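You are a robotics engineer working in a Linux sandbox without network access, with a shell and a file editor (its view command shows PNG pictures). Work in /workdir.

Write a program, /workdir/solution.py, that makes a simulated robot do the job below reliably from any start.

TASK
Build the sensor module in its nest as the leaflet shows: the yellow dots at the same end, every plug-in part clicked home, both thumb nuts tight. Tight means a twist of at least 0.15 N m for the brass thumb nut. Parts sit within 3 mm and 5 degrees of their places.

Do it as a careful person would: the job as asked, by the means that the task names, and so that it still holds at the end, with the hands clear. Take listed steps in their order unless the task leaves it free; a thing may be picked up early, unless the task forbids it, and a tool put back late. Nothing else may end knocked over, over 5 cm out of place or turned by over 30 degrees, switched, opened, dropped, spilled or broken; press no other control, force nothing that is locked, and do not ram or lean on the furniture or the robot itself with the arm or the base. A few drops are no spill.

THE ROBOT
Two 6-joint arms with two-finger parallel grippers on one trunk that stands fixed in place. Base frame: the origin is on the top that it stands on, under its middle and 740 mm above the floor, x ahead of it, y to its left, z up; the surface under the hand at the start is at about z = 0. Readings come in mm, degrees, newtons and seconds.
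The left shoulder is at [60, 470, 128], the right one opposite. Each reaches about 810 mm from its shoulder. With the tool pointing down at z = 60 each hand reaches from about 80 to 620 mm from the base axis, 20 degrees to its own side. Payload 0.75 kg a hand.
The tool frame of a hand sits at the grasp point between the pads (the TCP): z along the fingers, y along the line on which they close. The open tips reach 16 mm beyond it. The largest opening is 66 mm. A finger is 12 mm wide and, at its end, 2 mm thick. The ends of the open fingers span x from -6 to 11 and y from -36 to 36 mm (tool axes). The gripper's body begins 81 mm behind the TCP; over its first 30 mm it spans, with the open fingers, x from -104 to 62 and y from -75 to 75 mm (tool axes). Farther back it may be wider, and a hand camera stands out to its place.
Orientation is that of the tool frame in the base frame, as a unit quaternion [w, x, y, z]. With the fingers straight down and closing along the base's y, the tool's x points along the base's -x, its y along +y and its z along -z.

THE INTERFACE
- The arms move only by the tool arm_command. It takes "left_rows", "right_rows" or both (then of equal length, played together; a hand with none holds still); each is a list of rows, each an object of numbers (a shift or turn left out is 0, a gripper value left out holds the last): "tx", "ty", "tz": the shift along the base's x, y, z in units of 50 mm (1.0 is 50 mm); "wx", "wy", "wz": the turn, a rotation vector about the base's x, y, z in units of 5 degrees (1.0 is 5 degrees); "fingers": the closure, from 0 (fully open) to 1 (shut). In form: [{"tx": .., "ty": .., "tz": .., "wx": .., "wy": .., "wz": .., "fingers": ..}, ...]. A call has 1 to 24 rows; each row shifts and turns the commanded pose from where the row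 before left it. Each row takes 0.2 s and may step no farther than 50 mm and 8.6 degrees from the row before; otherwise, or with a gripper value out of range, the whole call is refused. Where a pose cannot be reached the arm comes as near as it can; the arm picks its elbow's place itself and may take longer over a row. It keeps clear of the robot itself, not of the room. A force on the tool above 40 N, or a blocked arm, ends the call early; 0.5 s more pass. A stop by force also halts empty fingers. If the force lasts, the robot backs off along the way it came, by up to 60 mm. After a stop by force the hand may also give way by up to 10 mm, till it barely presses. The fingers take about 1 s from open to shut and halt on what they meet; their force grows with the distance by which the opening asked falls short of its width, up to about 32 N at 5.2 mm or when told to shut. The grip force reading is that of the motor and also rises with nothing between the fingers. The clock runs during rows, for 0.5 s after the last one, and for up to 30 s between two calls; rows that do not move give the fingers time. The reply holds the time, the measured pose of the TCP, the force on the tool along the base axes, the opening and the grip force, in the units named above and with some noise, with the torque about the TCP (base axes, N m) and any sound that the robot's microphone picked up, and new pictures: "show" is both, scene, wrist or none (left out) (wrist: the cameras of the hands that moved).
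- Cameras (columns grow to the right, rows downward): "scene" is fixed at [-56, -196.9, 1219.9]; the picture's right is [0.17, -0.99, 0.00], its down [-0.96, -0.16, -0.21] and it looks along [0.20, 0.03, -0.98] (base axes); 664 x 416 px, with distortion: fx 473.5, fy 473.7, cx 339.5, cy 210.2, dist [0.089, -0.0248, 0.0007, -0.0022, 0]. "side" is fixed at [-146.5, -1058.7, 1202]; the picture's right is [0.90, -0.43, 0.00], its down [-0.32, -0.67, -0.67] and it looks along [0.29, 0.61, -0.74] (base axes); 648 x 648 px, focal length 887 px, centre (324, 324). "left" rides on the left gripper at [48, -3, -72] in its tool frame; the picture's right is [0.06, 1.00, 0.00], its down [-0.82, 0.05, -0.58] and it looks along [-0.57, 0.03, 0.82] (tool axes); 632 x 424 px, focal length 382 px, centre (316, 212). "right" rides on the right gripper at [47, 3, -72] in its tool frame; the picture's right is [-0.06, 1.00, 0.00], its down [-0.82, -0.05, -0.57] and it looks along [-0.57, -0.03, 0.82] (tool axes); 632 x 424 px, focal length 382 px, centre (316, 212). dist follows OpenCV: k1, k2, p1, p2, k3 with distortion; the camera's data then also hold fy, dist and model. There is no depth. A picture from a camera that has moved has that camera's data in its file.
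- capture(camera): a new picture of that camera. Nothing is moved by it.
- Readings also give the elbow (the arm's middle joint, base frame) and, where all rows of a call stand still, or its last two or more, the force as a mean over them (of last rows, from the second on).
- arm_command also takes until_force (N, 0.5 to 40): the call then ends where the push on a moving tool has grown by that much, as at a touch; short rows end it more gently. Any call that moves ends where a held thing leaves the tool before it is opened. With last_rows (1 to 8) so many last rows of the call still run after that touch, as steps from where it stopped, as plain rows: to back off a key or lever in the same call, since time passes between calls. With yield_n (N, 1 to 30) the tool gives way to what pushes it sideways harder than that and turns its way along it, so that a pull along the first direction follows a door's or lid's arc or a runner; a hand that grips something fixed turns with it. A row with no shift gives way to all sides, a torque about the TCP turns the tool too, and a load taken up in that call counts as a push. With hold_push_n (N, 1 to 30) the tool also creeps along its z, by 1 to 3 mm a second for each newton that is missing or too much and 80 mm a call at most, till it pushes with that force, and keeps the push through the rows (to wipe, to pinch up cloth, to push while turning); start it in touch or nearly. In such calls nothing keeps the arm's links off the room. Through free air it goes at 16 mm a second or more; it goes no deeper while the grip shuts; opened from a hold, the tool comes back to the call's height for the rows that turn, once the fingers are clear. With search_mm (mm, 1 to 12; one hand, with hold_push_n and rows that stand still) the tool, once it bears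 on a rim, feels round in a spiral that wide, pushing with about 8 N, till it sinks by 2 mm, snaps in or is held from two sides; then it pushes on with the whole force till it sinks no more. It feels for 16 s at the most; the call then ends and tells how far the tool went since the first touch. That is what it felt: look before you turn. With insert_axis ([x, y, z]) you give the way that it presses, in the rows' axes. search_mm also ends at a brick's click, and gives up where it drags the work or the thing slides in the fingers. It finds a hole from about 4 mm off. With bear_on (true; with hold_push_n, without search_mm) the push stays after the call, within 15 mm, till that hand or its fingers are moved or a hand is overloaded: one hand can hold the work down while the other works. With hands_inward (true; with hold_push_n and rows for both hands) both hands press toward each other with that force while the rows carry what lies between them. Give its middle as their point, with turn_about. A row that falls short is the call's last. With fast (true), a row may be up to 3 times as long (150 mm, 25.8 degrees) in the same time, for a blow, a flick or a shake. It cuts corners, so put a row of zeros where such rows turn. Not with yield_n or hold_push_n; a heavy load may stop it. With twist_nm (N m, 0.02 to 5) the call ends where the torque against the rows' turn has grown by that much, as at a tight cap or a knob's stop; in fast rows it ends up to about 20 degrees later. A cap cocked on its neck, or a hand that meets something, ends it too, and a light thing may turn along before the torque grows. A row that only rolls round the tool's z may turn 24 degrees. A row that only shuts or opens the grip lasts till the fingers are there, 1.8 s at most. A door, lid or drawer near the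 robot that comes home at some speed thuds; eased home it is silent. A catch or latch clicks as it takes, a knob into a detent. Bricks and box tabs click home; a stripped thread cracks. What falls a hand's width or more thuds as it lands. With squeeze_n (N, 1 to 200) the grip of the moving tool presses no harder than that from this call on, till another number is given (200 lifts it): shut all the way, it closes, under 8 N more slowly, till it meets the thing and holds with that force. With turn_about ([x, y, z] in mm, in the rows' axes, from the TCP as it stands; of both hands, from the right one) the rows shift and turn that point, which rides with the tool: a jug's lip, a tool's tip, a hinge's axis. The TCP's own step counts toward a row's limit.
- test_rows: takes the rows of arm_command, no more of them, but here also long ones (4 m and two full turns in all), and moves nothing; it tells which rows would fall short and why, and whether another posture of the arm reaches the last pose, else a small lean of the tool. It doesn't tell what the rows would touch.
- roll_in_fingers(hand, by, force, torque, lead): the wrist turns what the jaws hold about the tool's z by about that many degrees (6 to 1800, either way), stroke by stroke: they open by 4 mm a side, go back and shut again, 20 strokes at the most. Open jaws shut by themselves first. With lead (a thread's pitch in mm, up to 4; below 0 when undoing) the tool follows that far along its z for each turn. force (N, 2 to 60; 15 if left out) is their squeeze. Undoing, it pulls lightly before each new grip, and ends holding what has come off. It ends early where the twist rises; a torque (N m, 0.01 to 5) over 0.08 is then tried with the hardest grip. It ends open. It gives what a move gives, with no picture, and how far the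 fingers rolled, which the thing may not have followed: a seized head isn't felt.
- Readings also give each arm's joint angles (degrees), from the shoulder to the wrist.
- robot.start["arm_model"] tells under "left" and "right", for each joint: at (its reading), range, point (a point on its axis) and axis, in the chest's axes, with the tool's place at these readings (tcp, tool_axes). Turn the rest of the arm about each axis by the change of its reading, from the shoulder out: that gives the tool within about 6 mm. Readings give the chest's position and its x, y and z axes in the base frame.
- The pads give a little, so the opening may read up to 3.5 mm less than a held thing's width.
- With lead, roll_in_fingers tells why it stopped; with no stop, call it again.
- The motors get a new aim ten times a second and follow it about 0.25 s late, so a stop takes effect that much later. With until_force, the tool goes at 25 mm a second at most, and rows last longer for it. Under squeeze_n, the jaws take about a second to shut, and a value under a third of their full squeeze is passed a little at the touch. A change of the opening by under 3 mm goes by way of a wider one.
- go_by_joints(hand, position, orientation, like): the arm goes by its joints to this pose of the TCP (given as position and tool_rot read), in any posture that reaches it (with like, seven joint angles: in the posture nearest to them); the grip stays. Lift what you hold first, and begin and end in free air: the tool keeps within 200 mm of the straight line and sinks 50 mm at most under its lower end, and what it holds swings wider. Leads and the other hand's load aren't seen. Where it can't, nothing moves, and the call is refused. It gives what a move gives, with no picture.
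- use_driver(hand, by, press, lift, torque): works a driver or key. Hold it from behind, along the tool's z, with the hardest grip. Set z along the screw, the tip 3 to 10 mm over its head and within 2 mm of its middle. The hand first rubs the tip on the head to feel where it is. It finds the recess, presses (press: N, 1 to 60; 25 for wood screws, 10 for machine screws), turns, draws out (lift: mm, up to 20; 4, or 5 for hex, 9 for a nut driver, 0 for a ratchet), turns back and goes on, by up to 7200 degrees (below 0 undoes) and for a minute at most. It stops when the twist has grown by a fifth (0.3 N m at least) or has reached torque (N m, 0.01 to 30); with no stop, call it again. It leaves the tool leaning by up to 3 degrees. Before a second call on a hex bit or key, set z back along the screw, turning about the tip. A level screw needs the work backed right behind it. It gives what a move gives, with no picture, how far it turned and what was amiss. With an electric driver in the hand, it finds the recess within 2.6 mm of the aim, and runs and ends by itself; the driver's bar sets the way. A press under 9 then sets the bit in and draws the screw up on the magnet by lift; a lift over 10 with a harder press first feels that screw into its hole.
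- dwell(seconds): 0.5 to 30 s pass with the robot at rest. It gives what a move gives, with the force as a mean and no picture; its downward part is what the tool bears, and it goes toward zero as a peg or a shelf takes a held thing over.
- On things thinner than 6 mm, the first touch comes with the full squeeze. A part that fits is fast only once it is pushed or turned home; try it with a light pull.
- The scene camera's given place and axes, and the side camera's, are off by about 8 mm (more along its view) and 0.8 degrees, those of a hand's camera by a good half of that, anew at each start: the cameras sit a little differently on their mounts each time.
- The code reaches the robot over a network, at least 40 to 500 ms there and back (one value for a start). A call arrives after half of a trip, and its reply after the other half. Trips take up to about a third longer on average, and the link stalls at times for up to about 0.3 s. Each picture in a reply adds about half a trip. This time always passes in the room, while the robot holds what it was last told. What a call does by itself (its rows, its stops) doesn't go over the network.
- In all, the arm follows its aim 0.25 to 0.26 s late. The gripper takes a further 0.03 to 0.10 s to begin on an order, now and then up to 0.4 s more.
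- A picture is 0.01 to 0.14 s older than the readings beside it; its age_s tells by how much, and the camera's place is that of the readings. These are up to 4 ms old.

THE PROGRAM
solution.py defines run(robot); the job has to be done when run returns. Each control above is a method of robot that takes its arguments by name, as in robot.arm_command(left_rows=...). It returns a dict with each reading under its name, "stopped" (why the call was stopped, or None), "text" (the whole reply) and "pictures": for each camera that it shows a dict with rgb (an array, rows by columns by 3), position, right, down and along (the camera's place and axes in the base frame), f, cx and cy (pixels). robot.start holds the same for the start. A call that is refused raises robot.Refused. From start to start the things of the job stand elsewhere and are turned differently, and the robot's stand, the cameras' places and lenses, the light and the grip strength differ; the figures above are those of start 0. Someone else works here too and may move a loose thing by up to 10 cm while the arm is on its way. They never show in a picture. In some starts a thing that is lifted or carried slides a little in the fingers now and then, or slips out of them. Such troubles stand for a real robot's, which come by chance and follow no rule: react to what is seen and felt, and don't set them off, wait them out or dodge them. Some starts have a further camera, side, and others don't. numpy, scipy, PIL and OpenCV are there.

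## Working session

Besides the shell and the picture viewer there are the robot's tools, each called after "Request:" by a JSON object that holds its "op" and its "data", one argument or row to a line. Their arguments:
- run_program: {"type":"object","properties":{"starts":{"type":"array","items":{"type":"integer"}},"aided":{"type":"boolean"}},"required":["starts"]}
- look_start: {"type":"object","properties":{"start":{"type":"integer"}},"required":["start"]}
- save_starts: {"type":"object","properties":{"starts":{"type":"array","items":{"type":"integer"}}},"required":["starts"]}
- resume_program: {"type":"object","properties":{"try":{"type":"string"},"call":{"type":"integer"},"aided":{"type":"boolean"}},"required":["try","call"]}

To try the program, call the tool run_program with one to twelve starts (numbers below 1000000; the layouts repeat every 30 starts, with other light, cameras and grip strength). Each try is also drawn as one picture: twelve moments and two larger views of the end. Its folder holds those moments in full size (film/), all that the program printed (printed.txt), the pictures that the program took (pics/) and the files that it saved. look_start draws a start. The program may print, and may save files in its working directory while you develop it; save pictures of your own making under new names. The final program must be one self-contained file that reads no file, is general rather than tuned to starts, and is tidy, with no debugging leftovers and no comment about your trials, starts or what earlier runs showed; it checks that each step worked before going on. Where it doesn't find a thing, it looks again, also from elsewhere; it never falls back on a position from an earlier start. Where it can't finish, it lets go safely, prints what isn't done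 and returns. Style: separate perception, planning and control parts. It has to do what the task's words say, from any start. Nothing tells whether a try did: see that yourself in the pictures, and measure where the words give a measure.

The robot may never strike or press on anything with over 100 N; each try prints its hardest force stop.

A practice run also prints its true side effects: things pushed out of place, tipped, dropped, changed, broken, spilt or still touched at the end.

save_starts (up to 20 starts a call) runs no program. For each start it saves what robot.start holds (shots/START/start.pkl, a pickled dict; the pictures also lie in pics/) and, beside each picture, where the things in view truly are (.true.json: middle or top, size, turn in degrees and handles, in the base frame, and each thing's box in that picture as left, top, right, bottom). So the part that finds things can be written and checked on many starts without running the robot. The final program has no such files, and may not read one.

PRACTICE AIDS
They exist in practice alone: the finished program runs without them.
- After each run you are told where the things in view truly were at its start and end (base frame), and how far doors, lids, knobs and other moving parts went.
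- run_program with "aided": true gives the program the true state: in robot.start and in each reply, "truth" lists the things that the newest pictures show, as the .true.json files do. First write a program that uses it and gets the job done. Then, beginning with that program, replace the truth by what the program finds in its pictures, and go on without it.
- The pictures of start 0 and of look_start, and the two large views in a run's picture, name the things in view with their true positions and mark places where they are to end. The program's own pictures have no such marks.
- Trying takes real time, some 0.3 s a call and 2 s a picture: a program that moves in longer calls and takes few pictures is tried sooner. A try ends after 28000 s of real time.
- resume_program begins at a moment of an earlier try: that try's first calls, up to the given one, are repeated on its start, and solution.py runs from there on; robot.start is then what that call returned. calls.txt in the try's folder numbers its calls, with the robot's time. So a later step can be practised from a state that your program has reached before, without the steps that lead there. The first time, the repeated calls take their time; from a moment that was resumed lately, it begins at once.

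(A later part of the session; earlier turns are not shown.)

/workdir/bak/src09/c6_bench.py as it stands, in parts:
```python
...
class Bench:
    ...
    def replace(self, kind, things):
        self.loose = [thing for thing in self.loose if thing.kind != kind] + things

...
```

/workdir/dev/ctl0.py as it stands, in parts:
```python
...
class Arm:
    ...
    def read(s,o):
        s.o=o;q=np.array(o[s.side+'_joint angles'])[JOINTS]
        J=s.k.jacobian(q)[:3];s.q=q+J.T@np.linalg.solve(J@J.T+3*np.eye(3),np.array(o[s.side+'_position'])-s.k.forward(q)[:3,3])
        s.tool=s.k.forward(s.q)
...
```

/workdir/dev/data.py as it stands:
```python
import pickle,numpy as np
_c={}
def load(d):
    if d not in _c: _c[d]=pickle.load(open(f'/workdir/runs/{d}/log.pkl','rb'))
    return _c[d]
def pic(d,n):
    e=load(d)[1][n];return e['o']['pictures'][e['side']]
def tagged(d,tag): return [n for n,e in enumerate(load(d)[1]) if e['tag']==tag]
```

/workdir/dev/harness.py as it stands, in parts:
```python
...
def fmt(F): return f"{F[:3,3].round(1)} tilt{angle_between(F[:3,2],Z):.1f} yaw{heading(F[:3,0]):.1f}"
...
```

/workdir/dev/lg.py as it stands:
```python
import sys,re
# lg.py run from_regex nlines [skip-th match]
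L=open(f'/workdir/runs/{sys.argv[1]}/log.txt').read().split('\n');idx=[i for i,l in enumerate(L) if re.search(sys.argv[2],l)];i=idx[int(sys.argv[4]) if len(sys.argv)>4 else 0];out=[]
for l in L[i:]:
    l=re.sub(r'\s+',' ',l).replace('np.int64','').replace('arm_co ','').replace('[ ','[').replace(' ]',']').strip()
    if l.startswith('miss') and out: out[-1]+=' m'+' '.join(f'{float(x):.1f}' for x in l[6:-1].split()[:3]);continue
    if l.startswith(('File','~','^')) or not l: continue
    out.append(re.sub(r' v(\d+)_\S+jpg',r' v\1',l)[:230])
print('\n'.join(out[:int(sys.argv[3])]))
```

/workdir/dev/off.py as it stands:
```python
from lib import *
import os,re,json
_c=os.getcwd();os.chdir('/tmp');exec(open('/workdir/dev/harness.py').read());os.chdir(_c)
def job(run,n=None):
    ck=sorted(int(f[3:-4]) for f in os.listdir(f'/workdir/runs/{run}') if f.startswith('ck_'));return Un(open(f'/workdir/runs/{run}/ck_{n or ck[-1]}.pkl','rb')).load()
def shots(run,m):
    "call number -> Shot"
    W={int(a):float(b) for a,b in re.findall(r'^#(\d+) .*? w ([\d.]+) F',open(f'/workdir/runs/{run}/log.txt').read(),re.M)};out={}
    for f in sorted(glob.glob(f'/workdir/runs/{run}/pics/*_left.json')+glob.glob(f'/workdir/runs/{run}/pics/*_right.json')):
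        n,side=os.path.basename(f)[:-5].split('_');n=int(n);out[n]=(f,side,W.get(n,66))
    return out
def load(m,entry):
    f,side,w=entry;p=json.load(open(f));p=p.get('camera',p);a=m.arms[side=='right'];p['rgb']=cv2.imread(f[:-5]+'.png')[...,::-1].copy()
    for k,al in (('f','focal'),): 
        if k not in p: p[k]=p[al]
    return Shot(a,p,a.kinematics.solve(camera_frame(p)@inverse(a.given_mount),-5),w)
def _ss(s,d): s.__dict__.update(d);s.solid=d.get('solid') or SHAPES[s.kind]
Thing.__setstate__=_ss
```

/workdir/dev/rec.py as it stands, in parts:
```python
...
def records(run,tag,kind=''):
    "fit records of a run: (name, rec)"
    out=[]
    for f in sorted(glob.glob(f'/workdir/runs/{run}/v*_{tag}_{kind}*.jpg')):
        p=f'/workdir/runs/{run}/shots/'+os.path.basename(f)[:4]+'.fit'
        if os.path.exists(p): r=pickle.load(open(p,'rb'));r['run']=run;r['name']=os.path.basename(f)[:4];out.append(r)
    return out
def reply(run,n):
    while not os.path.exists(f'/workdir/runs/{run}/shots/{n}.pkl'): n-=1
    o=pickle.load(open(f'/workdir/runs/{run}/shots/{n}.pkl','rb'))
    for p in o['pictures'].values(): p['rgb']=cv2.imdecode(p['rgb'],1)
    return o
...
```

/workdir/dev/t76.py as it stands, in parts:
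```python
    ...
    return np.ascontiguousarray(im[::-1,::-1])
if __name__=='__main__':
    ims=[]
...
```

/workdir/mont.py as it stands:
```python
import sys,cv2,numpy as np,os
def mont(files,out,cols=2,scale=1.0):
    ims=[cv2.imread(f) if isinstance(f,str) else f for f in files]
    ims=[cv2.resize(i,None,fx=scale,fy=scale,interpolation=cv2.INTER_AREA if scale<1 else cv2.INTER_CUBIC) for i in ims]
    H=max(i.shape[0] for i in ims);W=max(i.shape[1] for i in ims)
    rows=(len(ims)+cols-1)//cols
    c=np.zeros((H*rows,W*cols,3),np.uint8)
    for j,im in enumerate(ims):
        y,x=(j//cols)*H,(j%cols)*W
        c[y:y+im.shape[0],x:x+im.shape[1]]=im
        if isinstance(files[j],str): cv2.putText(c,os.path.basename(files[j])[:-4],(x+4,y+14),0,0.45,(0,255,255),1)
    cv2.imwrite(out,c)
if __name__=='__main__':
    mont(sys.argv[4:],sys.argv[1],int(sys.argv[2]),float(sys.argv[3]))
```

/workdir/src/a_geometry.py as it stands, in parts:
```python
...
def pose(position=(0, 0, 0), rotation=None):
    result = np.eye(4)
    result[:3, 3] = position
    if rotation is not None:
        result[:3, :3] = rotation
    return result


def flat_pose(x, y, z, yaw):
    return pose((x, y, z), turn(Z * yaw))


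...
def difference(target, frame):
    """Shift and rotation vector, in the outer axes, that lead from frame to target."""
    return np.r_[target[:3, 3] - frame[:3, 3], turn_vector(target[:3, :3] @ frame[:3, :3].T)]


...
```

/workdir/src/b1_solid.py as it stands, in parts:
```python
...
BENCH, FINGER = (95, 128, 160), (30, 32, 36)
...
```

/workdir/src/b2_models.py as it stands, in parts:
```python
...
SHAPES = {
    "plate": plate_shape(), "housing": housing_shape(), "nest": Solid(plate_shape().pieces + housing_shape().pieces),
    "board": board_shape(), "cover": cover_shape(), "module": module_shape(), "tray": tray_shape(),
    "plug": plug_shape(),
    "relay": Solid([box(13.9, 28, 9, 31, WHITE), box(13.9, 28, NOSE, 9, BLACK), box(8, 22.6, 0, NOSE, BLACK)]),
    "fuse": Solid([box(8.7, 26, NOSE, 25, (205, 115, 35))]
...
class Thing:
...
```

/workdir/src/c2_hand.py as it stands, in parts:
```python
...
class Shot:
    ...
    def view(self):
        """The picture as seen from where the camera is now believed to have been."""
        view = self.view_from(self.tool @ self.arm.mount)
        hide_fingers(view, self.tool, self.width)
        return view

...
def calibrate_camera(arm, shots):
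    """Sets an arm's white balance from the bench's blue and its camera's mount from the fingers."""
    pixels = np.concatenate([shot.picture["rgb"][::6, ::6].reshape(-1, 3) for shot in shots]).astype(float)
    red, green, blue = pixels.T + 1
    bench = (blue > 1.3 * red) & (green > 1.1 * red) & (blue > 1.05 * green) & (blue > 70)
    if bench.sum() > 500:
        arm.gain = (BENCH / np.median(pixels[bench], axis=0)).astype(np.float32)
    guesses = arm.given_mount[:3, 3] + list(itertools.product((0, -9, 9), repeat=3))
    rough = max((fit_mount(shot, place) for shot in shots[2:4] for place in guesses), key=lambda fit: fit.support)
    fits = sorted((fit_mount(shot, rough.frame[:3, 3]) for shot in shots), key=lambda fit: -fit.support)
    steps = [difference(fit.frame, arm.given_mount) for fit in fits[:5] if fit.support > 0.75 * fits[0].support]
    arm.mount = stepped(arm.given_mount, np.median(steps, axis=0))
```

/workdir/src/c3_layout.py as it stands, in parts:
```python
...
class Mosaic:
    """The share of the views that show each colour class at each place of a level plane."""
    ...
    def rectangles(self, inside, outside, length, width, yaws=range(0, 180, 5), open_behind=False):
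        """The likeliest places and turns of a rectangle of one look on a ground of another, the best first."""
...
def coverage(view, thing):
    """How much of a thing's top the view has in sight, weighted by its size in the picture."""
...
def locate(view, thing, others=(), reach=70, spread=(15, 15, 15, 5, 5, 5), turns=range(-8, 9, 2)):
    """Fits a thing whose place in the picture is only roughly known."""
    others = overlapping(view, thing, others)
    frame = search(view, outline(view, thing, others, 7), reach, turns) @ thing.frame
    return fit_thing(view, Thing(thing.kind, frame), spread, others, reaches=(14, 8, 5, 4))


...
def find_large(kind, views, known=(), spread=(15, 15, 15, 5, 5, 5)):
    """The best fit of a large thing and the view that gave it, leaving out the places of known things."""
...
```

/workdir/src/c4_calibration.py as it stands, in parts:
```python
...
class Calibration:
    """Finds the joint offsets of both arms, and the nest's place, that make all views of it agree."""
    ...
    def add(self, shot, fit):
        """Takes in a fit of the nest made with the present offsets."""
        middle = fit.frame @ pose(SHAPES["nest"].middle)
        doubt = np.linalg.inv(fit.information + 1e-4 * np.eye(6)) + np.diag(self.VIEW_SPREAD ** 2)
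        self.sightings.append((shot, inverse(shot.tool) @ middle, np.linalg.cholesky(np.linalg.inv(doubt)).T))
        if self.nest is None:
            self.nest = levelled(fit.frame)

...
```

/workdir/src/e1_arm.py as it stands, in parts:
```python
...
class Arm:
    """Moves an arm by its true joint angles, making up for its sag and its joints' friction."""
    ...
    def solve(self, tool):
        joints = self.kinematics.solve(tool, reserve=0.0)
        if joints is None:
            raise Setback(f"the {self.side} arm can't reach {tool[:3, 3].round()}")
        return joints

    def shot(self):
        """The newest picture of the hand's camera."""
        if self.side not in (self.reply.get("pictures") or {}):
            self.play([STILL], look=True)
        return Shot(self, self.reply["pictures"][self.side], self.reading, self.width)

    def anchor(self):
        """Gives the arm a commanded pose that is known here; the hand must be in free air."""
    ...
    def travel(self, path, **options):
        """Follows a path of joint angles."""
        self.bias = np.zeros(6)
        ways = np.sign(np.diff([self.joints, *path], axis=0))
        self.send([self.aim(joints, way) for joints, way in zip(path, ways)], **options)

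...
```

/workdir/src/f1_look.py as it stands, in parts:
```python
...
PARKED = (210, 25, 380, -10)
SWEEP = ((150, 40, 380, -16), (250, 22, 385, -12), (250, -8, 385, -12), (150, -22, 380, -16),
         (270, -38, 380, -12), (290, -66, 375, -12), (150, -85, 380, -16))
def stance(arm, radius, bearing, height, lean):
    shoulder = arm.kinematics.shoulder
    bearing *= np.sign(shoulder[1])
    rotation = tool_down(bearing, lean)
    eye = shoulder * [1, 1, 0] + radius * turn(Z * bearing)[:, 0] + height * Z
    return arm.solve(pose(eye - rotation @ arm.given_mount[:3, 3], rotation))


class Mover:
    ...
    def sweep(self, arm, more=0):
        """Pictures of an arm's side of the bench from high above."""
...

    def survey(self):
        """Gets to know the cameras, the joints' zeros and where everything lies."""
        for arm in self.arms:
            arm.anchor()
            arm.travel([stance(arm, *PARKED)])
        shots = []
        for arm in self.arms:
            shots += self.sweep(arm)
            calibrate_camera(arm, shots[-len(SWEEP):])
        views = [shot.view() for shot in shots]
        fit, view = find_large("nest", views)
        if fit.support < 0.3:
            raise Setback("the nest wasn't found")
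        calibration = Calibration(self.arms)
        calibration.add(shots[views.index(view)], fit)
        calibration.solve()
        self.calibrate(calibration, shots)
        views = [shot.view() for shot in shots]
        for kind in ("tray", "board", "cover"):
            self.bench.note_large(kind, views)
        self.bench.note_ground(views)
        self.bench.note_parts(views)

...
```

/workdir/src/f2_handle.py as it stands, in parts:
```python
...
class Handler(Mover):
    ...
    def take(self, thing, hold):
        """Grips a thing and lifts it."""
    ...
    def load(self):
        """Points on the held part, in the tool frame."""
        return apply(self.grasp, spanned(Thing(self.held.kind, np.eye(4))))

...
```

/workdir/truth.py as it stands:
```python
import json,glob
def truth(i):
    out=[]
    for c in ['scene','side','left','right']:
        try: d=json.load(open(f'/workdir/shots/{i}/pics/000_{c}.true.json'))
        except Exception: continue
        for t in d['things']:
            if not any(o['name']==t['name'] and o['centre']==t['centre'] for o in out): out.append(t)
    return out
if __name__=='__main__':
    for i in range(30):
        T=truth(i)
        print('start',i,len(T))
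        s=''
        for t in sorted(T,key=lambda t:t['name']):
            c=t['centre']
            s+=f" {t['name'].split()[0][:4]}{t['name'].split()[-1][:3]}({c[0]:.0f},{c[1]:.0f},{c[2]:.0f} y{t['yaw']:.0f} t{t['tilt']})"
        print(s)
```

```bash
cd /workdir/dev && cat lib.py | head -30; cat > t80.py <<'P'
from rec import *
run=sys.argv[1]
start=pickle.load(open('/workdir/shots/46/start.pkl','rb')) if os.path.exists('/workdir/shots/46/start.pkl') else None
print(start is None)
P
python3 t80.py 031_start46; ls ../shots | tr '\n' ' '; head -30 ../runs/031_start46/log.txt | cut -c1-200; python3 -c "
import sys;sys.path.insert(0,'/workdir')
from truth import truth
for t in truth(16): print(t['name'],t['centre'],t['yaw'],t.get('tilt'))"
```

```text
import sys,glob,pickle,time
sys.path.insert(0,'/workdir');sys.path.insert(0,'/workdir/dev')
for _f in sorted(glob.glob('/workdir/src/*.py')): exec(compile(open(_f).read(),_f,'exec'))
from data import *
from mont import mont
np.set_printoptions(suppress=True,linewidth=200,precision=2)
def qR(q): return Rotation.from_quat(np.roll(q,-1)).as_matrix()
def camframe(p): return pose(p['position'],Rotation.from_matrix(np.array([p['right'],p['down'],p['along']]).T).as_matrix())
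def toolpose(o,side): return pose(o[side+'_position'],qR(o[side+'_tool_rot']))
def draw(view,lines,scale=2,crop=None,flip=True):
    im=cv2.resize(np.ascontiguousarray(view.rgb[...,::-1]),None,fx=scale,fy=scale,interpolation=cv2.INTER_CUBIC)
    for k,px in enumerate(lines):
        for u,v in (px+.5)*scale-.5: cv2.circle(im,(int(round(u*4)),int(round(v*4))),4,[(255,0,255),(0,255,255),(0,0,255)][k%3],-1,cv2.LINE_AA,2)
    if crop:
        c=np.concatenate(lines).mean(0)*scale if len(crop)==2 else np.array(crop[2:])*scale
        x=int(np.clip(c[0]-crop[0]/2,0,im.shape[1]-crop[0]));y=int(np.clip(c[1]-crop[1]/2,0,im.shape[0]-crop[1]));im=im[y:y+crop[1],x:x+crop[0]]
    return np.ascontiguousarray(im[::-1,::-1]) if flip else im
True
0 1 10 11 12 13 14 15 16 17 18 19 2 20 21 22 23 24 25 26 27 28 29 3 4 5 6 7 8 9 #1 t0.8 go_by_ l r0  [263.2 325.6 349.2] w 66.0 F [ 4. -2.  4.]  
#2 t2.6 arm_co l r6  [282.3 573.8 301.8] w 66.0 F [ 0. -1.  5.]  
#3 t3.4 go_by_ r r0  [ 395.9 -470.   204.2] w 66.0 F [ 0. -0. -1.]  
#4 t5.0 arm_co r r5  [ 278.9 -572.4  302.1] w 66.0 F [ 0.  1. -9.]  
#5 t5.8 arm_co l r1  [281.4 576.1 300.7] w 66.0 F [4. 2. 0.]  
#6 t7.0 arm_co l r3  [193.9 585.  298.3] w 66.0 F [8. 6. 6.]  
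#7 t8.4 arm_co l r4  [319.5 575.3 307.8] w 66.0 F [-11.  -4.  -8.]  
#8 t10.1 arm_co l r5  [337.5 432.3 301.2] w 66.0 F [8. 0. 8.]  
#9 t11.5 arm_co l r4  [222.3 407.2 298.9] w 66.0 F [10. -2.  5.]  
#10 t13.2 arm_co l r5  [296.1 287.2 299.2] w 66.0 F [-9.  8. -7.]  
#11 t14.8 arm_co l r5  [193.8 177.9 295.4] w 66.0 F [-6. 12. -9.]  
#12 t16.4 arm_co l r5  [ 77.7 294.4 298.5] w 66.0 F [  2. -10.   6.]  
#13 t21.9 arm_co l r14  [280.  573.8 299.9] w 66.0 F [-9. -4. -7.]  
#14 t22.8 arm_co r r1  [ 278.5 -574.3  305.5] w 66.0 F [-3.  3.  1.]  
#15 t23.9 arm_co r r3  [ 192.5 -584.6  298.9] w 66.0 F [ 8. -6.  6.]  
#16 t25.4 arm_co r r4  [ 317.2 -578.   306.4] w 66.0 F [-12.   4.  -9.]  
#17 t27.1 arm_co r r5  [ 339.7 -434.6  306.4] w 66.0 F [ 1. -1.  3.]  
#18 t28.5 arm_co r r4  [ 223.8 -407.2  297.8] w 66.0 F [11.  3.  7.]  
#19 t30.1 arm_co r r5  [ 298.  -288.   301.5] w 66.0 F [-10.  -9.  -9.]  
#20 t31.8 arm_co r r5  [ 193.5 -177.7  296. ] w 66.0 F [ -6. -14. -10.]  
#21 t33.5 arm_co r r5  [  78.9 -294.7  296.9] w 66.0 F [ 2. 11.  7.]  
Traceback (most recent call last):
  File "solution.py", line 2511, in run
    sv(m)
    ~~^^^
  File "solution.py", line 1871, in survey
    raise Setback("the nest wasn't found")
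<run_path>.Setback: the nest wasn't found

circuit board [67.0, -265.0, 12.0] 173.0 18
clear cover [449.0, -338.0, 28.0] 176.0 0
spacer [106.0, 149.0, 7.0] 70.0 0
spacer [514.0, 318.0, 7.0] -44.0 0
spacer [178.0, 152.0, 7.0] -95.0 0
spacer [395.0, 157.0, 7.0] 84.0 0
terminal plug [295.0, 401.0, 20.0] 117.0 0
blade fuse [359.0, 354.0, 10.0] -173.0 94
blade fuse [104.0, 62.0, 5.0] 44.0 90
relay [364.0, 49.0, 16.0] -69.0 0
red sensor card [180.0, 258.0, 25.0] -83.0 0
blue sensor card [221.0, 414.0, 25.0] -83.0 0
yellow sensor card [168.0, 358.0, 25.0] -83.0 0
terminal plug [311.0, 349.0, 20.0] -49.0 0
brass thumb nut [505.0, 271.0, 8.0] 113.0 0
brass thumb nut [422.0, 243.0, 8.0] 96.0 0
```

```bash
cd /workdir && python3 - <<'P'
import pickle,cv2,numpy as np
ims=[]
for n in [6,7,8,9,10,11,12,15,16,17,18,19,20,21]:
    o=pickle.load(open(f'runs/031_start46/shots/{n}.pkl','rb'))
    for p in o['pictures'].values(): ims.append(cv2.resize(cv2.imdecode(p['rgb'],1)[::-1,::-1,::-1],None,fx=.62,fy=.62))
ims+=[ims[0]*0]*2
cv2.imwrite('/tmp/m.png',np.vstack([np.hstack(ims[i:i+4]) for i in range(0,16,4)]))
P
```

```text
(no output)
```

View /tmp/m.png

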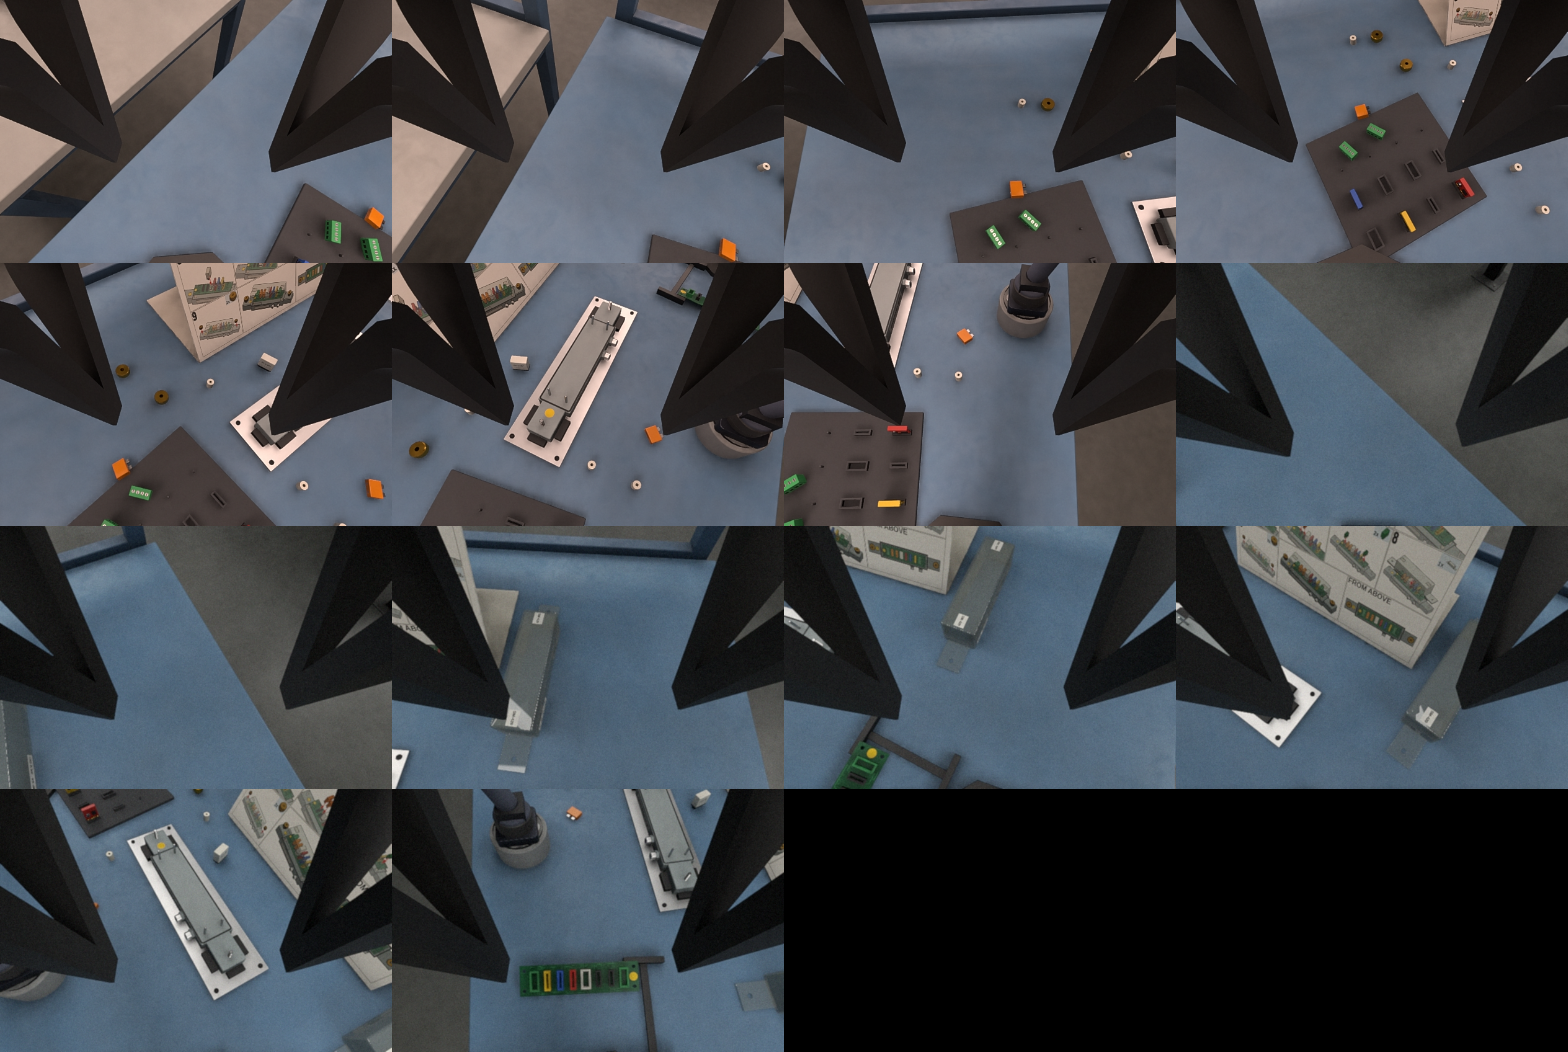

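Request:
{"op": "save_starts", "data": {
  "starts": [46]
}}

```text
shots/46: start.pkl, pics/000_scene.true.json, pics/000_right.true.json, pics/000_left.true.json, pics/000_side.true.json
```

```bash
cd /workdir/dev && cat > sv.py <<'P'
from rec import *
class Fake:
    def __init__(s,start): s.start=start
def swept(run):
    S=int(run.split('start')[1])
    if any(f.startswith('ck_') for f in os.listdir(f'/workdir/runs/{run}')):
        ck=min(int(f[3:-4]) for f in os.listdir(f'/workdir/runs/{run}') if f.startswith('ck_'));arms=job(run,ck).arms
        for a in arms: a.offsets=np.zeros(6);a.mount=a.given_mount;a.gain=np.ones(3,np.float32)
    else:
        start=pickle.load(open(f'/workdir/shots/{S}/start.pkl','rb'));arms=[Arm(Fake(start),s) for s in('left','right')]
    shots=[]
    for n in sorted(int(f[:-4]) for f in os.listdir(f'/workdir/runs/{run}/shots') if f.endswith('.pkl'))[:14]:
        o=reply(run,n);a=arms[list(o['pictures'])[0]=='right'];a.take(o);shots.append(a.shot())
    for a in arms: calibrate_camera(a,[s for s in shots if s.arm is a])
    return arms,shots
if __name__=='__main__':
    arms,shots=swept(sys.argv[1])
    for a in arms: print(a.gain,difference(a.mount,a.given_mount))
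    views=[s.view() for s in shots]
    mosaic=Mosaic(views,12);inside=mosaic.share['light']
    im=np.stack([mosaic.share['bench'],inside,inside+.3*mosaic.share['dark']],-1).clip(0,1)*255
    cv2.imwrite('/tmp/m.png',cv2.resize(im.astype(np.uint8)[::-1,::-1],None,fx=2,fy=2))
    for place in itertools.islice(mosaic.rectangles(inside, mosaic.share["bench"] - inside, 350,100), 3):
        for yaw in (0,180):
            thing = Thing('nest', place @ flat_pose(0, 0, 0, yaw) @ pose(-SHAPES['nest'].middle * [1, 1, 0]))
            cs=[coverage(v,thing) for v in views]
            for k in np.argsort(cs)[::-1][:3]:
                fit = locate(views[k], thing, (), 45);print(fmt(place),yaw,k,round(cs[k],2),fmt(fit.frame),round(fit.support,2),fit.count)
P
python3 sv.py 031_start46; grep -n "def search" -A28 ../src/c1_fit.py
```

```text
[1. 1. 1.] [ 6.61 -1.27 -3.09  0.21  0.02 -0.33]
[1.16 1.23 1.3 ] [-3.32  0.66  0.08 -0.16  0.09 -0.19]
[ 444. -348.    0.] tilt0.0 yaw175.0 0 9 0.91 [ 443.2 -316.3   10.1] tilt5.9 yaw176.8 0.06 984
[ 444. -348.    0.] tilt0.0 yaw175.0 0 10 0.82 [ 445.3 -319.8   20.2] tilt4.4 yaw177.5 0.07 971
[ 444. -348.    0.] tilt0.0 yaw175.0 0 11 0.63 [ 467.5 -308.8   31.9] tilt3.5 yaw-171.9 0.03 937
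[ 444. -348.    0.] tilt0.0 yaw175.0 180 9 0.91 [ 435.9 -310.9  -18.2] tilt1.8 yaw-2.2 0.08 932
[ 444. -348.    0.] tilt0.0 yaw175.0 180 10 0.82 [ 454.9 -323.6   45.1] tilt5.3 yaw-2.2 0.09 908
[ 444. -348.    0.] tilt0.0 yaw175.0 180 11 0.63 [ 465.5 -311.    33.7] tilt4.2 yaw4.7 0.03 900
[ 260. -116.    0.] tilt0.0 yaw90.0 0 12 1.03 [265.8 -79.   -5. ] tilt2.0 yaw91.3 0.29 1105
[ 260. -116.    0.] tilt0.0 yaw90.0 0 5 0.7 [296.  -44.6  -9.7] tilt3.9 yaw92.4 0.28 1038
[ 260. -116.    0.] tilt0.0 yaw90.0 0 13 0.52 [272.8 -81.9 -17.5] tilt2.2 yaw91.3 0.27 590
[ 260. -116.    0.] tilt0.0 yaw90.0 180 12 1.03 [265.7 -79.   -4.9] tilt2.0 yaw-88.7 0.29 1111
[ 260. -116.    0.] tilt0.0 yaw90.0 180 5 0.7 [296.  -44.6  -9.7] tilt3.9 yaw-87.6 0.29 1036
[ 260. -116.    0.] tilt0.0 yaw90.0 180 13 0.52 [ 274.1 -128.4  -15.9] tilt2.6 yaw-88.8 0.23 580
[ 320. -528.    0.] tilt0.0 yaw25.0 0 10 0.7 [ 302.6 -545.5    0.6] tilt6.3 yaw30.9 0.0 718
[ 320. -528.    0.] tilt0.0 yaw25.0 0 9 0.66 [ 367.3 -479.4   -3.8] tilt9.3 yaw29.5 0.0 834
[ 320. -528.    0.] tilt0.0 yaw25.0 0 7 0.57 [ 299.7 -504.7   -4.3] tilt7.2 yaw17.9 0.0 520
[ 320. -528.    0.] tilt0.0 yaw25.0 180 10 0.7 [ 309.2 -541.2    1.2] tilt5.4 yaw-148.8 0.0 736
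[ 320. -528.    0.] tilt0.0 yaw25.0 180 9 0.66 [ 361.4 -489.2   -3.7] tilt6.4 yaw-145.0 0.0 834
[ 320. -528.    0.] tilt0.0 yaw25.0 180 7 0.57 [ 336.6 -485.3   13.8] tilt5.0 yaw-146.4 0.0 461
188:def search(view, line, reach, turns=(0,)):
189-    """The swing about the eye that brings an outline, up to `reach` pixels off, onto the picture."""
190-    if len(line.points) < 8:
191-        return np.eye(4)
192-    shrink = 3
193-    span = reach // shrink + 1
194-    small = cv2.resize(view.smooth, None, fx=1 / shrink, fy=1 / shrink, interpolation=cv2.INTER_AREA)
195-    small = contrast(cv2.GaussianBlur(small, (0, 0), 0.8), 0.0)
196-    slopes = 3 * np.concatenate(np.gradient(small, axis=(1, 0)), 2)
197-    slopes[cv2.resize(view.hidden.astype(np.uint8), slopes.shape[1::-1]) > 0] = 0
198-    pad = 2 * span + 20
199-    slopes = np.pad(slopes, ((pad, pad), (pad, pad), (0, 0)))
200-    chosen = slice(None, None, len(line.points) // 250 + 1)
201-    steps = line.steps[chosen] / (line.steps[chosen] ** 2).sum(1, keepdims=True)
202-    middle = line.pixels.mean(0)
203-    best = -1.0, np.zeros(2), 0.0
204-    for angle in turns:
205-        spin = turn(Z * angle)[:2, :2]
206-        cells = np.round(((line.pixels[chosen] - middle) @ spin.T + middle - 1) / shrink).astype(int) + pad
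207-        score = np.zeros((2 * span + 1, 2 * span + 1), np.float32)
208-        for (u, v), normal, step in zip(cells, line.normals[chosen] @ spin.T, steps):
209-            window = slopes[v - span:v + span + 1, u - span:u + span + 1]
210-            if window.shape[:2] == score.shape:
211-                score += (window @ np.outer(normal, step).ravel().astype(np.float32)).clip(0, 0.7)
212-        if score.max() > best[0]:
213-            best = score.max(), (np.array(np.unravel_index(score.argmax(), score.shape))[::-1] - span) * shrink, angle
214-    was, now = unit(view.rays(middle)), unit(view.rays(middle + best[1]))
215-    return pose(view.eye, swing(was, now) @ turn(was * best[2])) @ pose(-view.eye)
```

View /tmp/m.png

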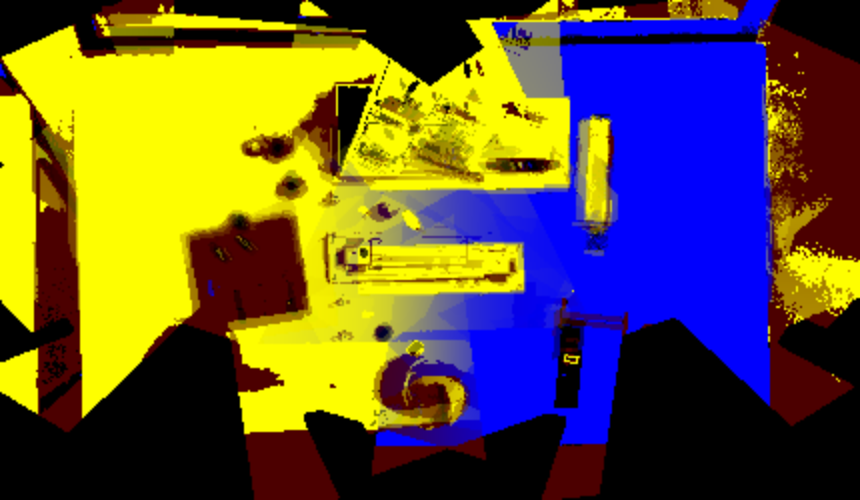

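```bash
cd /workdir/dev && cat > t81.py <<'P'
from rec import *
seen=set();out=[]
for d in sorted(glob.glob('/workdir/runs/0[23]*')):
    run=os.path.basename(d);S=int(run.split('start')[1])
    if S in seen or not os.path.exists(d+'/shots/6.pkl') and not os.path.exists(d+'/shots/7.pkl'): continue
    ns=sorted(int(f[:-4]) for f in os.listdir(d+'/shots') if f.endswith('.pkl'))[:14]
    if len(ns)<14: continue
    seen.add(S);P={'left':[],'right':[]}
    for n in ns:
        for s,p in reply(run,n)['pictures'].items(): P[s].append(p['rgb'][::6,::6].reshape(-1,3))
    for s in P:
        pixels=np.concatenate(P[s]).astype(float)
        red, green, blue = pixels.T + 1
        bench = (blue > 1.3 * red) & (green > 1.1 * red) & (blue > 1.05 * green) & (blue > 70)
        old=np.median(pixels[bench],axis=0) if bench.sum()>500 else np.zeros(3)
        lit=pixels[pixels.sum(1)>np.percentile(pixels.sum(1),45)]+1
        bl=lit[:,2]/lit[:,0];sel=np.abs(bl/np.percentile(bl,75)-1)<0.12
        new=np.median(lit[sel]-1,axis=0)
        out.append(new);print(S,s[0],old,new,round(sel.mean(),2),round(new[2]/new[0],2),'<<<' if np.abs(old-new).max()>4 else '')
out=np.array(out);print(out.min(0),out.max(0),BENCH,np.log(out[:,2]/out[:,0]).std())
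P
python3 t81.py | awk '/<<</ || NR%8==0 {print} END{print}'
```

```text
13 r [ 98. 124. 145.] [ 99. 124. 146.] 0.79 1.47 
6 r [ 96. 120. 141.] [ 96. 121. 142.] 0.86 1.48 
11 r [ 86. 108. 130.] [ 87. 109. 132.] 0.8 1.52 
2 l [ 89. 107. 119.] [ 97. 112. 123.] 0.73 1.27 <<<
32 r [ 85. 110. 131.] [ 86. 111. 132.] 0.79 1.53 
16 r [ 88. 114. 139.] [ 91. 117. 143.] 0.75 1.57 
21 r [101. 129. 150.] [102. 130. 151.] 0.85 1.48 
20 r [ 93. 117. 131.] [ 95. 118. 132.] 0.76 1.39 
26 l [ 87. 105. 115.] [ 96. 112. 119.] 0.73 1.24 <<<
27 r [110. 138. 162.] [111. 140. 165.] 0.84 1.49 
39 l [116. 137. 155.] [122. 142. 158.] 0.75 1.3 <<<
39 r [111. 137. 157.] [112. 138. 158.] 0.85 1.41 
46 l [0. 0. 0.] [102. 111. 126.] 0.82 1.24 <<<
46 r [ 82. 104. 123.] [ 83. 104. 124.] 0.79 1.49 
50 r [ 84. 102. 116.] [ 88. 106. 121.] 0.75 1.38 <<<
[ 77.  97. 115.] [155. 200. 235.] (95, 128, 160) 0.07840362519554084
```

```bash
cd /workdir && python3 - <<'P'
import re
p='src/c2_hand.py';s=open(p).read()
old=s[s.index("    pixels = np.concatenate([shot.picture"):s.index("    guesses = arm.given_mount")]
new='''    pixels = np.concatenate([shot.picture["rgb"][::6, ::6].reshape(-1, 3) for shot in shots]) + 1.0
    lit = pixels[pixels.sum(1) > np.percentile(pixels.sum(1), 45)]
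    blueness = lit[:, 2] / lit[:, 0]
    bench = lit[np.abs(blueness / np.percentile(blueness, 75) - 1) < 0.12]
    arm.gain = (BENCH / (np.median(bench, axis=0) - 2)).astype(np.float32)
'''
s=s.replace(old,new).replace("Sets an arm's white balance from the bench's blue and","Sets an arm's white balance from the bench, the bluest large surface, and")
open(p,'w').write(s)
p='src/f1_look.py';s=open(p).read()
old=s[s.index("    def survey(self):"):s.index("        calibration.solve()\n        self.calibrate")]
new='''    def find_nest(self):
        """Sweeps the bench till the nest shows; returns all pictures, the nest's fit and the picture that gave it."""
        shots = []
        for more in (0, 12, -12):
            for arm in self.arms:
                shots += self.sweep(arm, more)
                calibrate_camera(arm, shots[-len(SWEEP):])
            views = [shot.view() for shot in shots]
            fit, view = find_large("nest", views)
            if fit.support > 0.3:
                return shots, fit, shots[views.index(view)]
        raise LookupError("the nest isn't to be seen")

    def survey(self):
        """Gets to know the cameras, the joints' zeros and where everything lies."""
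        for arm in self.arms:
            arm.anchor()
            arm.travel([stance(arm, *PARKED)])
        shots, fit, shot = self.find_nest()
        calibration = Calibration(self.arms)
        calibration.add(shot, fit)
'''
s=s.replace(old,new);open(p,'w').write(s)
P
cd dev; python3 sv.py 031_start46 | head -8; cd ..; python3 dev/lg.py 031_start37 '===== board' 45 | cut -c1-220
```

```text
[0.94 1.16 1.28] [ 6.6  -1.26 -3.1   0.21  0.02 -0.33]
[1.16 1.24 1.3 ] [-3.32  0.66  0.08 -0.16  0.09 -0.19]
[272. -16.   0.] tilt0.0 yaw85.0 0 12 1.02 [264.3 -14.6  -7.5] tilt2.0 yaw91.3 0.57 1119
[272. -16.   0.] tilt0.0 yaw85.0 0 5 0.94 [292.9  24.9  -6.1] tilt3.9 yaw92.4 0.56 1098
[272. -16.   0.] tilt0.0 yaw85.0 0 13 0.43 [271.   -9.4 -20. ] tilt1.9 yaw91.5 0.48 534
[272. -16.   0.] tilt0.0 yaw85.0 180 12 1.02 [264.3 -14.6  -7.5] tilt2.0 yaw-88.7 0.58 1128
[272. -16.   0.] tilt0.0 yaw85.0 180 5 0.94 [292.9  24.9  -6.1] tilt3.9 yaw-87.6 0.57 1100
[272. -16.   0.] tilt0.0 yaw85.0 180 13 0.43 [270.9  -9.8 -19.9] tilt2.0 yaw-88.6 0.49 536
===== board t300 cpu35 real375 rss372
#121 t305.6 l r20 [285.9 577.5 298.3] w 25.8 F [12. 5. 6.]
#122 t309.2 r r14 [106. -273.5 242.2] w 66.1 F [3. 10. 7.]
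inspected board ('[104.1 -202.6 0.2] tilt1.0 yaw100.2', 0.0) was [104. -203. 4.] v024
TRUE [107.0, -205.0, 5.0] tilt 0 yaw 100.0 [0.0, 9.0]
plan right 1 10 [84. 88. 0.] tilt0.0 yaw180.0 cost7.7+0.2 open43,43 tilt10,10 cpu0.3
#123 t315.6 r r24 [111.7 -220.2 36.3] w 43.1 F [1. 1. 7.]
fit refit board sup0.66 n710 [1.2 2.2 0.8 -0.2 0.6 -0.2] v025
#124 t317.2 r r2 [112.1 -218.7 39.2] w 43.1 F [-4. -8. -2.] m-0.5 -1.6 -1.4
#125 t318.4 r r2 [112.9 -217.7 40.2] w 43.1 F [-0. -11. -2.] m0.2 -0.8 -0.4
#126 t319.6 r r2 [113.3 -216.8 27.2] w 43.1 F [2. 1. 7.] m1.2 -0.0 1.6
#127 t320.8 r r2 [111.5 -216.6 25.4] w 43.1 F [-3. -2. 4.] m-0.5 0.3 -0.1
#128 t322.2 r r1 [111.4 -216.9 24.9] w 0.0 F [0. -4. 5.]
SETBACK the fingers closed to 0 mm on the board
#129 t323.5 r r1 [111.5 -217. 24.9] w 8.1 F [0. 3. 5.]
#130 t326.4 r r10 [59.7 -151.4 242.] w 66.1 F [1. -12. -7.]
inspected board ('[103.9 -202.2 0.7] tilt1.1 yaw100.2', 0.0) was [105. -200. 5.] v026
TRUE [107.0, -205.0, 5.0] tilt 0 yaw 100.0 [0.0, 9.0]
SETBACK no grasp brings the board to its place
#131 t328.6 r r2 [57.6 -152.2 240.9] w 66.1 F [-0. 14. 5.]
inspected board ('[103.5 -202.3 0.7] tilt1.3 yaw100.1', 0.0) was [104. -202. 5.] v027
TRUE [107.0, -205.0, 5.0] tilt 0 yaw 100.0 [0.0, 9.0]
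SETBACK no grasp brings the board to its place
SKIP board skip
#132 t333.0 r r14 [279.3 -583.4 299.1] w 66.1 F [2. 0. -8.]
DONE real406
```

```bash
cd /workdir && python3 dev/lg.py 031_start44 '===== board' 40 | cut -c1-220; cat dev/t47.py
```

```text
===== board t237 cpu29 real310 rss376
#97 t242.3 l r22 [272.7 583.9 299.1] w 25.7 F [11. 4. 7.]
#98 t245.9 r r13 [106.2 -296.1 248.8] w 66.0 F [4. 8. 8.]
inspected board ('[132.7 -231.4 13.5] tilt18.4 yaw-53.8', 0.0) was [132. -232. 17.] v024
TRUE [138.0, -229.0, 17.0] tilt 19 yaw -53.0 [0.0, 34.0]
plan right 1 10 [84. 88. 0.] tilt0.0 yaw180.0 cost0.8+0.2 open43,43 tilt23,10 cpu0.3
#99 t249.9 r r12 [100.3 -219. 54.3] w 43.0 F [0. 2. 8.]
fit refit board sup0.65 n713 [-0. -0.6 -0. 0.2 -0.3 -0.2] v025
#100 t251.5 r r2 [102. -219.7 47.9] w 43.0 F [-2. 2. 8.] m-1.8 0.8 0.2
#101 t252.8 r r2 [103.3 -220. 47.] w 43.0 F [-2. 13. -2.] m-0.6 0.4 -0.7
#102 t254.1 r r2 [110. -216.1 28.2] w 43.0 F [-2. 3. 6.] m0.5 0.2 1.1
#103 t255.4 r r1 [110.8 -216.1 27.6] w 27.5 F [-2. 5. 9.]
#104 t257.5 r r5 [101.2 -223.4 53.3] w 27.5 F [2. 0. -11.]
fit hand board sup0.61 n766 [0.1 -0. 0.3 0. -0.3 0.] v026
SETBACK there is no free way for the hand
plan right 1 10 [84. 88. 0.] tilt0.0 yaw180.0 cost0.8+0.2 open43,43 tilt23,10 cpu0.3
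plan right 1 10 [84. 88. 0.] tilt0.0 yaw180.0 cost0.8+0.2 open43,43 tilt23,10 cpu0.3
plan right 1 10 [84. 88. 0.] tilt0.0 yaw180.0 cost0.8+0.2 open43,43 tilt23,10 cpu0.3
SKIP board the hand can't be freed
#105 t266.6 r r23 [289.8 -571.8 300.6] w 65.5 F [-10. 5. -11.]
DONE real342
from rec import *
m=job(sys.argv[1]);b=m.bench.of_kind('board')[0];print(fmt(b.frame),b.frame[:3,2]);T=m.terrain(b)
print([(t.kind,t.middle.round()) for t in m.bench.loose if t.middle[1]<0])
tk=holds(m.arms,b,T);print('takes',{(k[0][0],k[1],int(k[2])):round(h.cost,1) for k,h in tk.items()})
seat=m.steps[0];g=m.bench.built_in('housing').frame@seat.frame
st=holds(m.arms,Thing('board',g),T,True);print('seats',{(k[0][0],k[1],int(k[2])):round(h.cost,1) for k,h in st.items()})
for a in m.arms:
  k=a.kinematics
  for name,gr,w in grasps('board'):
    t=b.frame@gr
    if -t[2,2]>.6 and k.solve(t,-50) is not None: print(a.side[0],name[0],int(name[1]),k.solve(t,-50).round(),k.solve(t) is not None,T.room(settled(t,w,T),w,43),(settled(t,w,T)-t)[2,3].round(1))
```

```bash
cd /workdir && python3 mont.py /tmp/m.png 2 0.6 runs/031_start37/v024* runs/031_start37/v025* runs/031_start44/v024* runs/031_start44/v026*; cd dev; python3 t47.py 031_start37 | cut -c1-400
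```

```text
[ 103.7 -202.6    0.1] tilt0.9 yaw100.2 [-0.01 -0.01  1.  ]
[('board', array([ 104., -203.,    4.])), ('cover', array([ 345., -298.,   28.])), ('plug', array([ 115., -189.,    7.]))]
takes {('r', 1, 10): np.float64(8.5)}
seats {('l', 0, -30): np.float64(3.6), ('l', 0, -20): np.float64(0.6), ('l', 0, -10): np.float64(0.2), ('l', 0, 0): np.float64(0.0), ('l', 0, 10): np.float64(0.2), ('l', 0, 20): np.float64(0.6), ('r', 0, 20): np.float64(0.6), ('l', 0, 30): np.float64(1.4), ('r', 0, 30): np.float64(1.4), ('l', 1, -30): np.float64(3.6), ('r', 1, -30): np.float64(5.2), ('l', 1, -20): np.float64(0.6), ('r', 1, -20): n
l 0 30 [  88.   56.   45.   -6.   50. -170.] True 0 8.1
l 0 36 [  88.   52.   56.   -9.   37. -167.] True 0 8.9
l 0 42 [  88.   49.   64.  -14.   26. -161.] True 2 9.6
l 0 48 [  88.   47.   71.  -26.   16. -150.] True -10 10.3
l 1 -48 [ 88.  48.  68. -24.  18.  28.] True -1 0.7
l 1 -30 [88. 58. 40. -6. 52. 10.] True 0 7.5
l 1 -42 [ 88.  50.  61. -13.  28.  17.] True 2 8.8
l 1 -36 [88. 53. 53. -9. 39. 13.] True 2 8.2
r 0 -48 [  56.   -7.  167.  119.   36. -158.] False -1 0.7
r 0 -30 [ 69. -13. 157.  58.  17. -85.] False 0 8.0
r 0 -20 [ 74. -11. 150.  20.  24. -44.] True 2 9.1
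r 0 -10 [ 78.  -7. 143.   5.  34. -27.] True 0 7.0
r 0 0 [ 81.  -2. 136.  -1.  45. -18.] True 0 8.1
r 0 10 [ 83.   4. 129.  -5.  55. -14.] True -1 0.0
r 0 20 [ 85.  11. 123.  -7.  66. -11.] True -1 0.0
r 0 30 [ 86.  18. 116.  -8.  75. -10.] True 0 8.1
r 0 -42 [  61.  -11.  164.  108.   26. -141.] False -1 0.7
r 0 -36 [  65.  -13.  160.   87.   19. -117.] False -1 0.6
r 0 36 [ 87.  22. 112.  -9.  81.  -9.] True 0 8.9
r 0 42 [ 88.  26. 108.  -9.  87.  -8.] True 2 9.6
r 0 48 [ 88.  30. 105. -10.  92.  -8.] True -10 10.3
r 1 -48 [ 88.  29. 106. -10.  92. 172.] True -1 0.7
r 1 -30 [ 86.  16. 117.  -8.  75. 170.] True 0 7.5
r 1 -20 [ 85.  10. 124.  -7.  66. 168.] True -1 0.0
r 1 -10 [ 83.   3. 131.  -5.  55. 166.] True -1 0.0
r 1 0 [ 80.  -3. 138.  -1.  45. 161.] True -1 0.0
r 1 10 [ 77.  -8. 145.   6.  34. 152.] True -1 0.0
r 1 20 [ 73. -12. 152.  22.  23. 134.] True 2 9.1
r 1 30 [ 68. -13. 158.  61.  17.  91.] False 0 8.0
r 1 -42 [ 87.  24. 110.  -9.  87. 171.] True 2 8.8
r 1 -36 [ 87.  20. 114.  -9.  81. 171.] True 2 8.2
r 1 36 [ 64. -12. 162.  91.  20.  58.] False -1 0.6
r 1 42 [ 59. -10. 165. 110.  27.  34.] False -1 0.7
r 1 48 [ 55.  -5. 168. 120.  38.  19.] False -10 0.7
```

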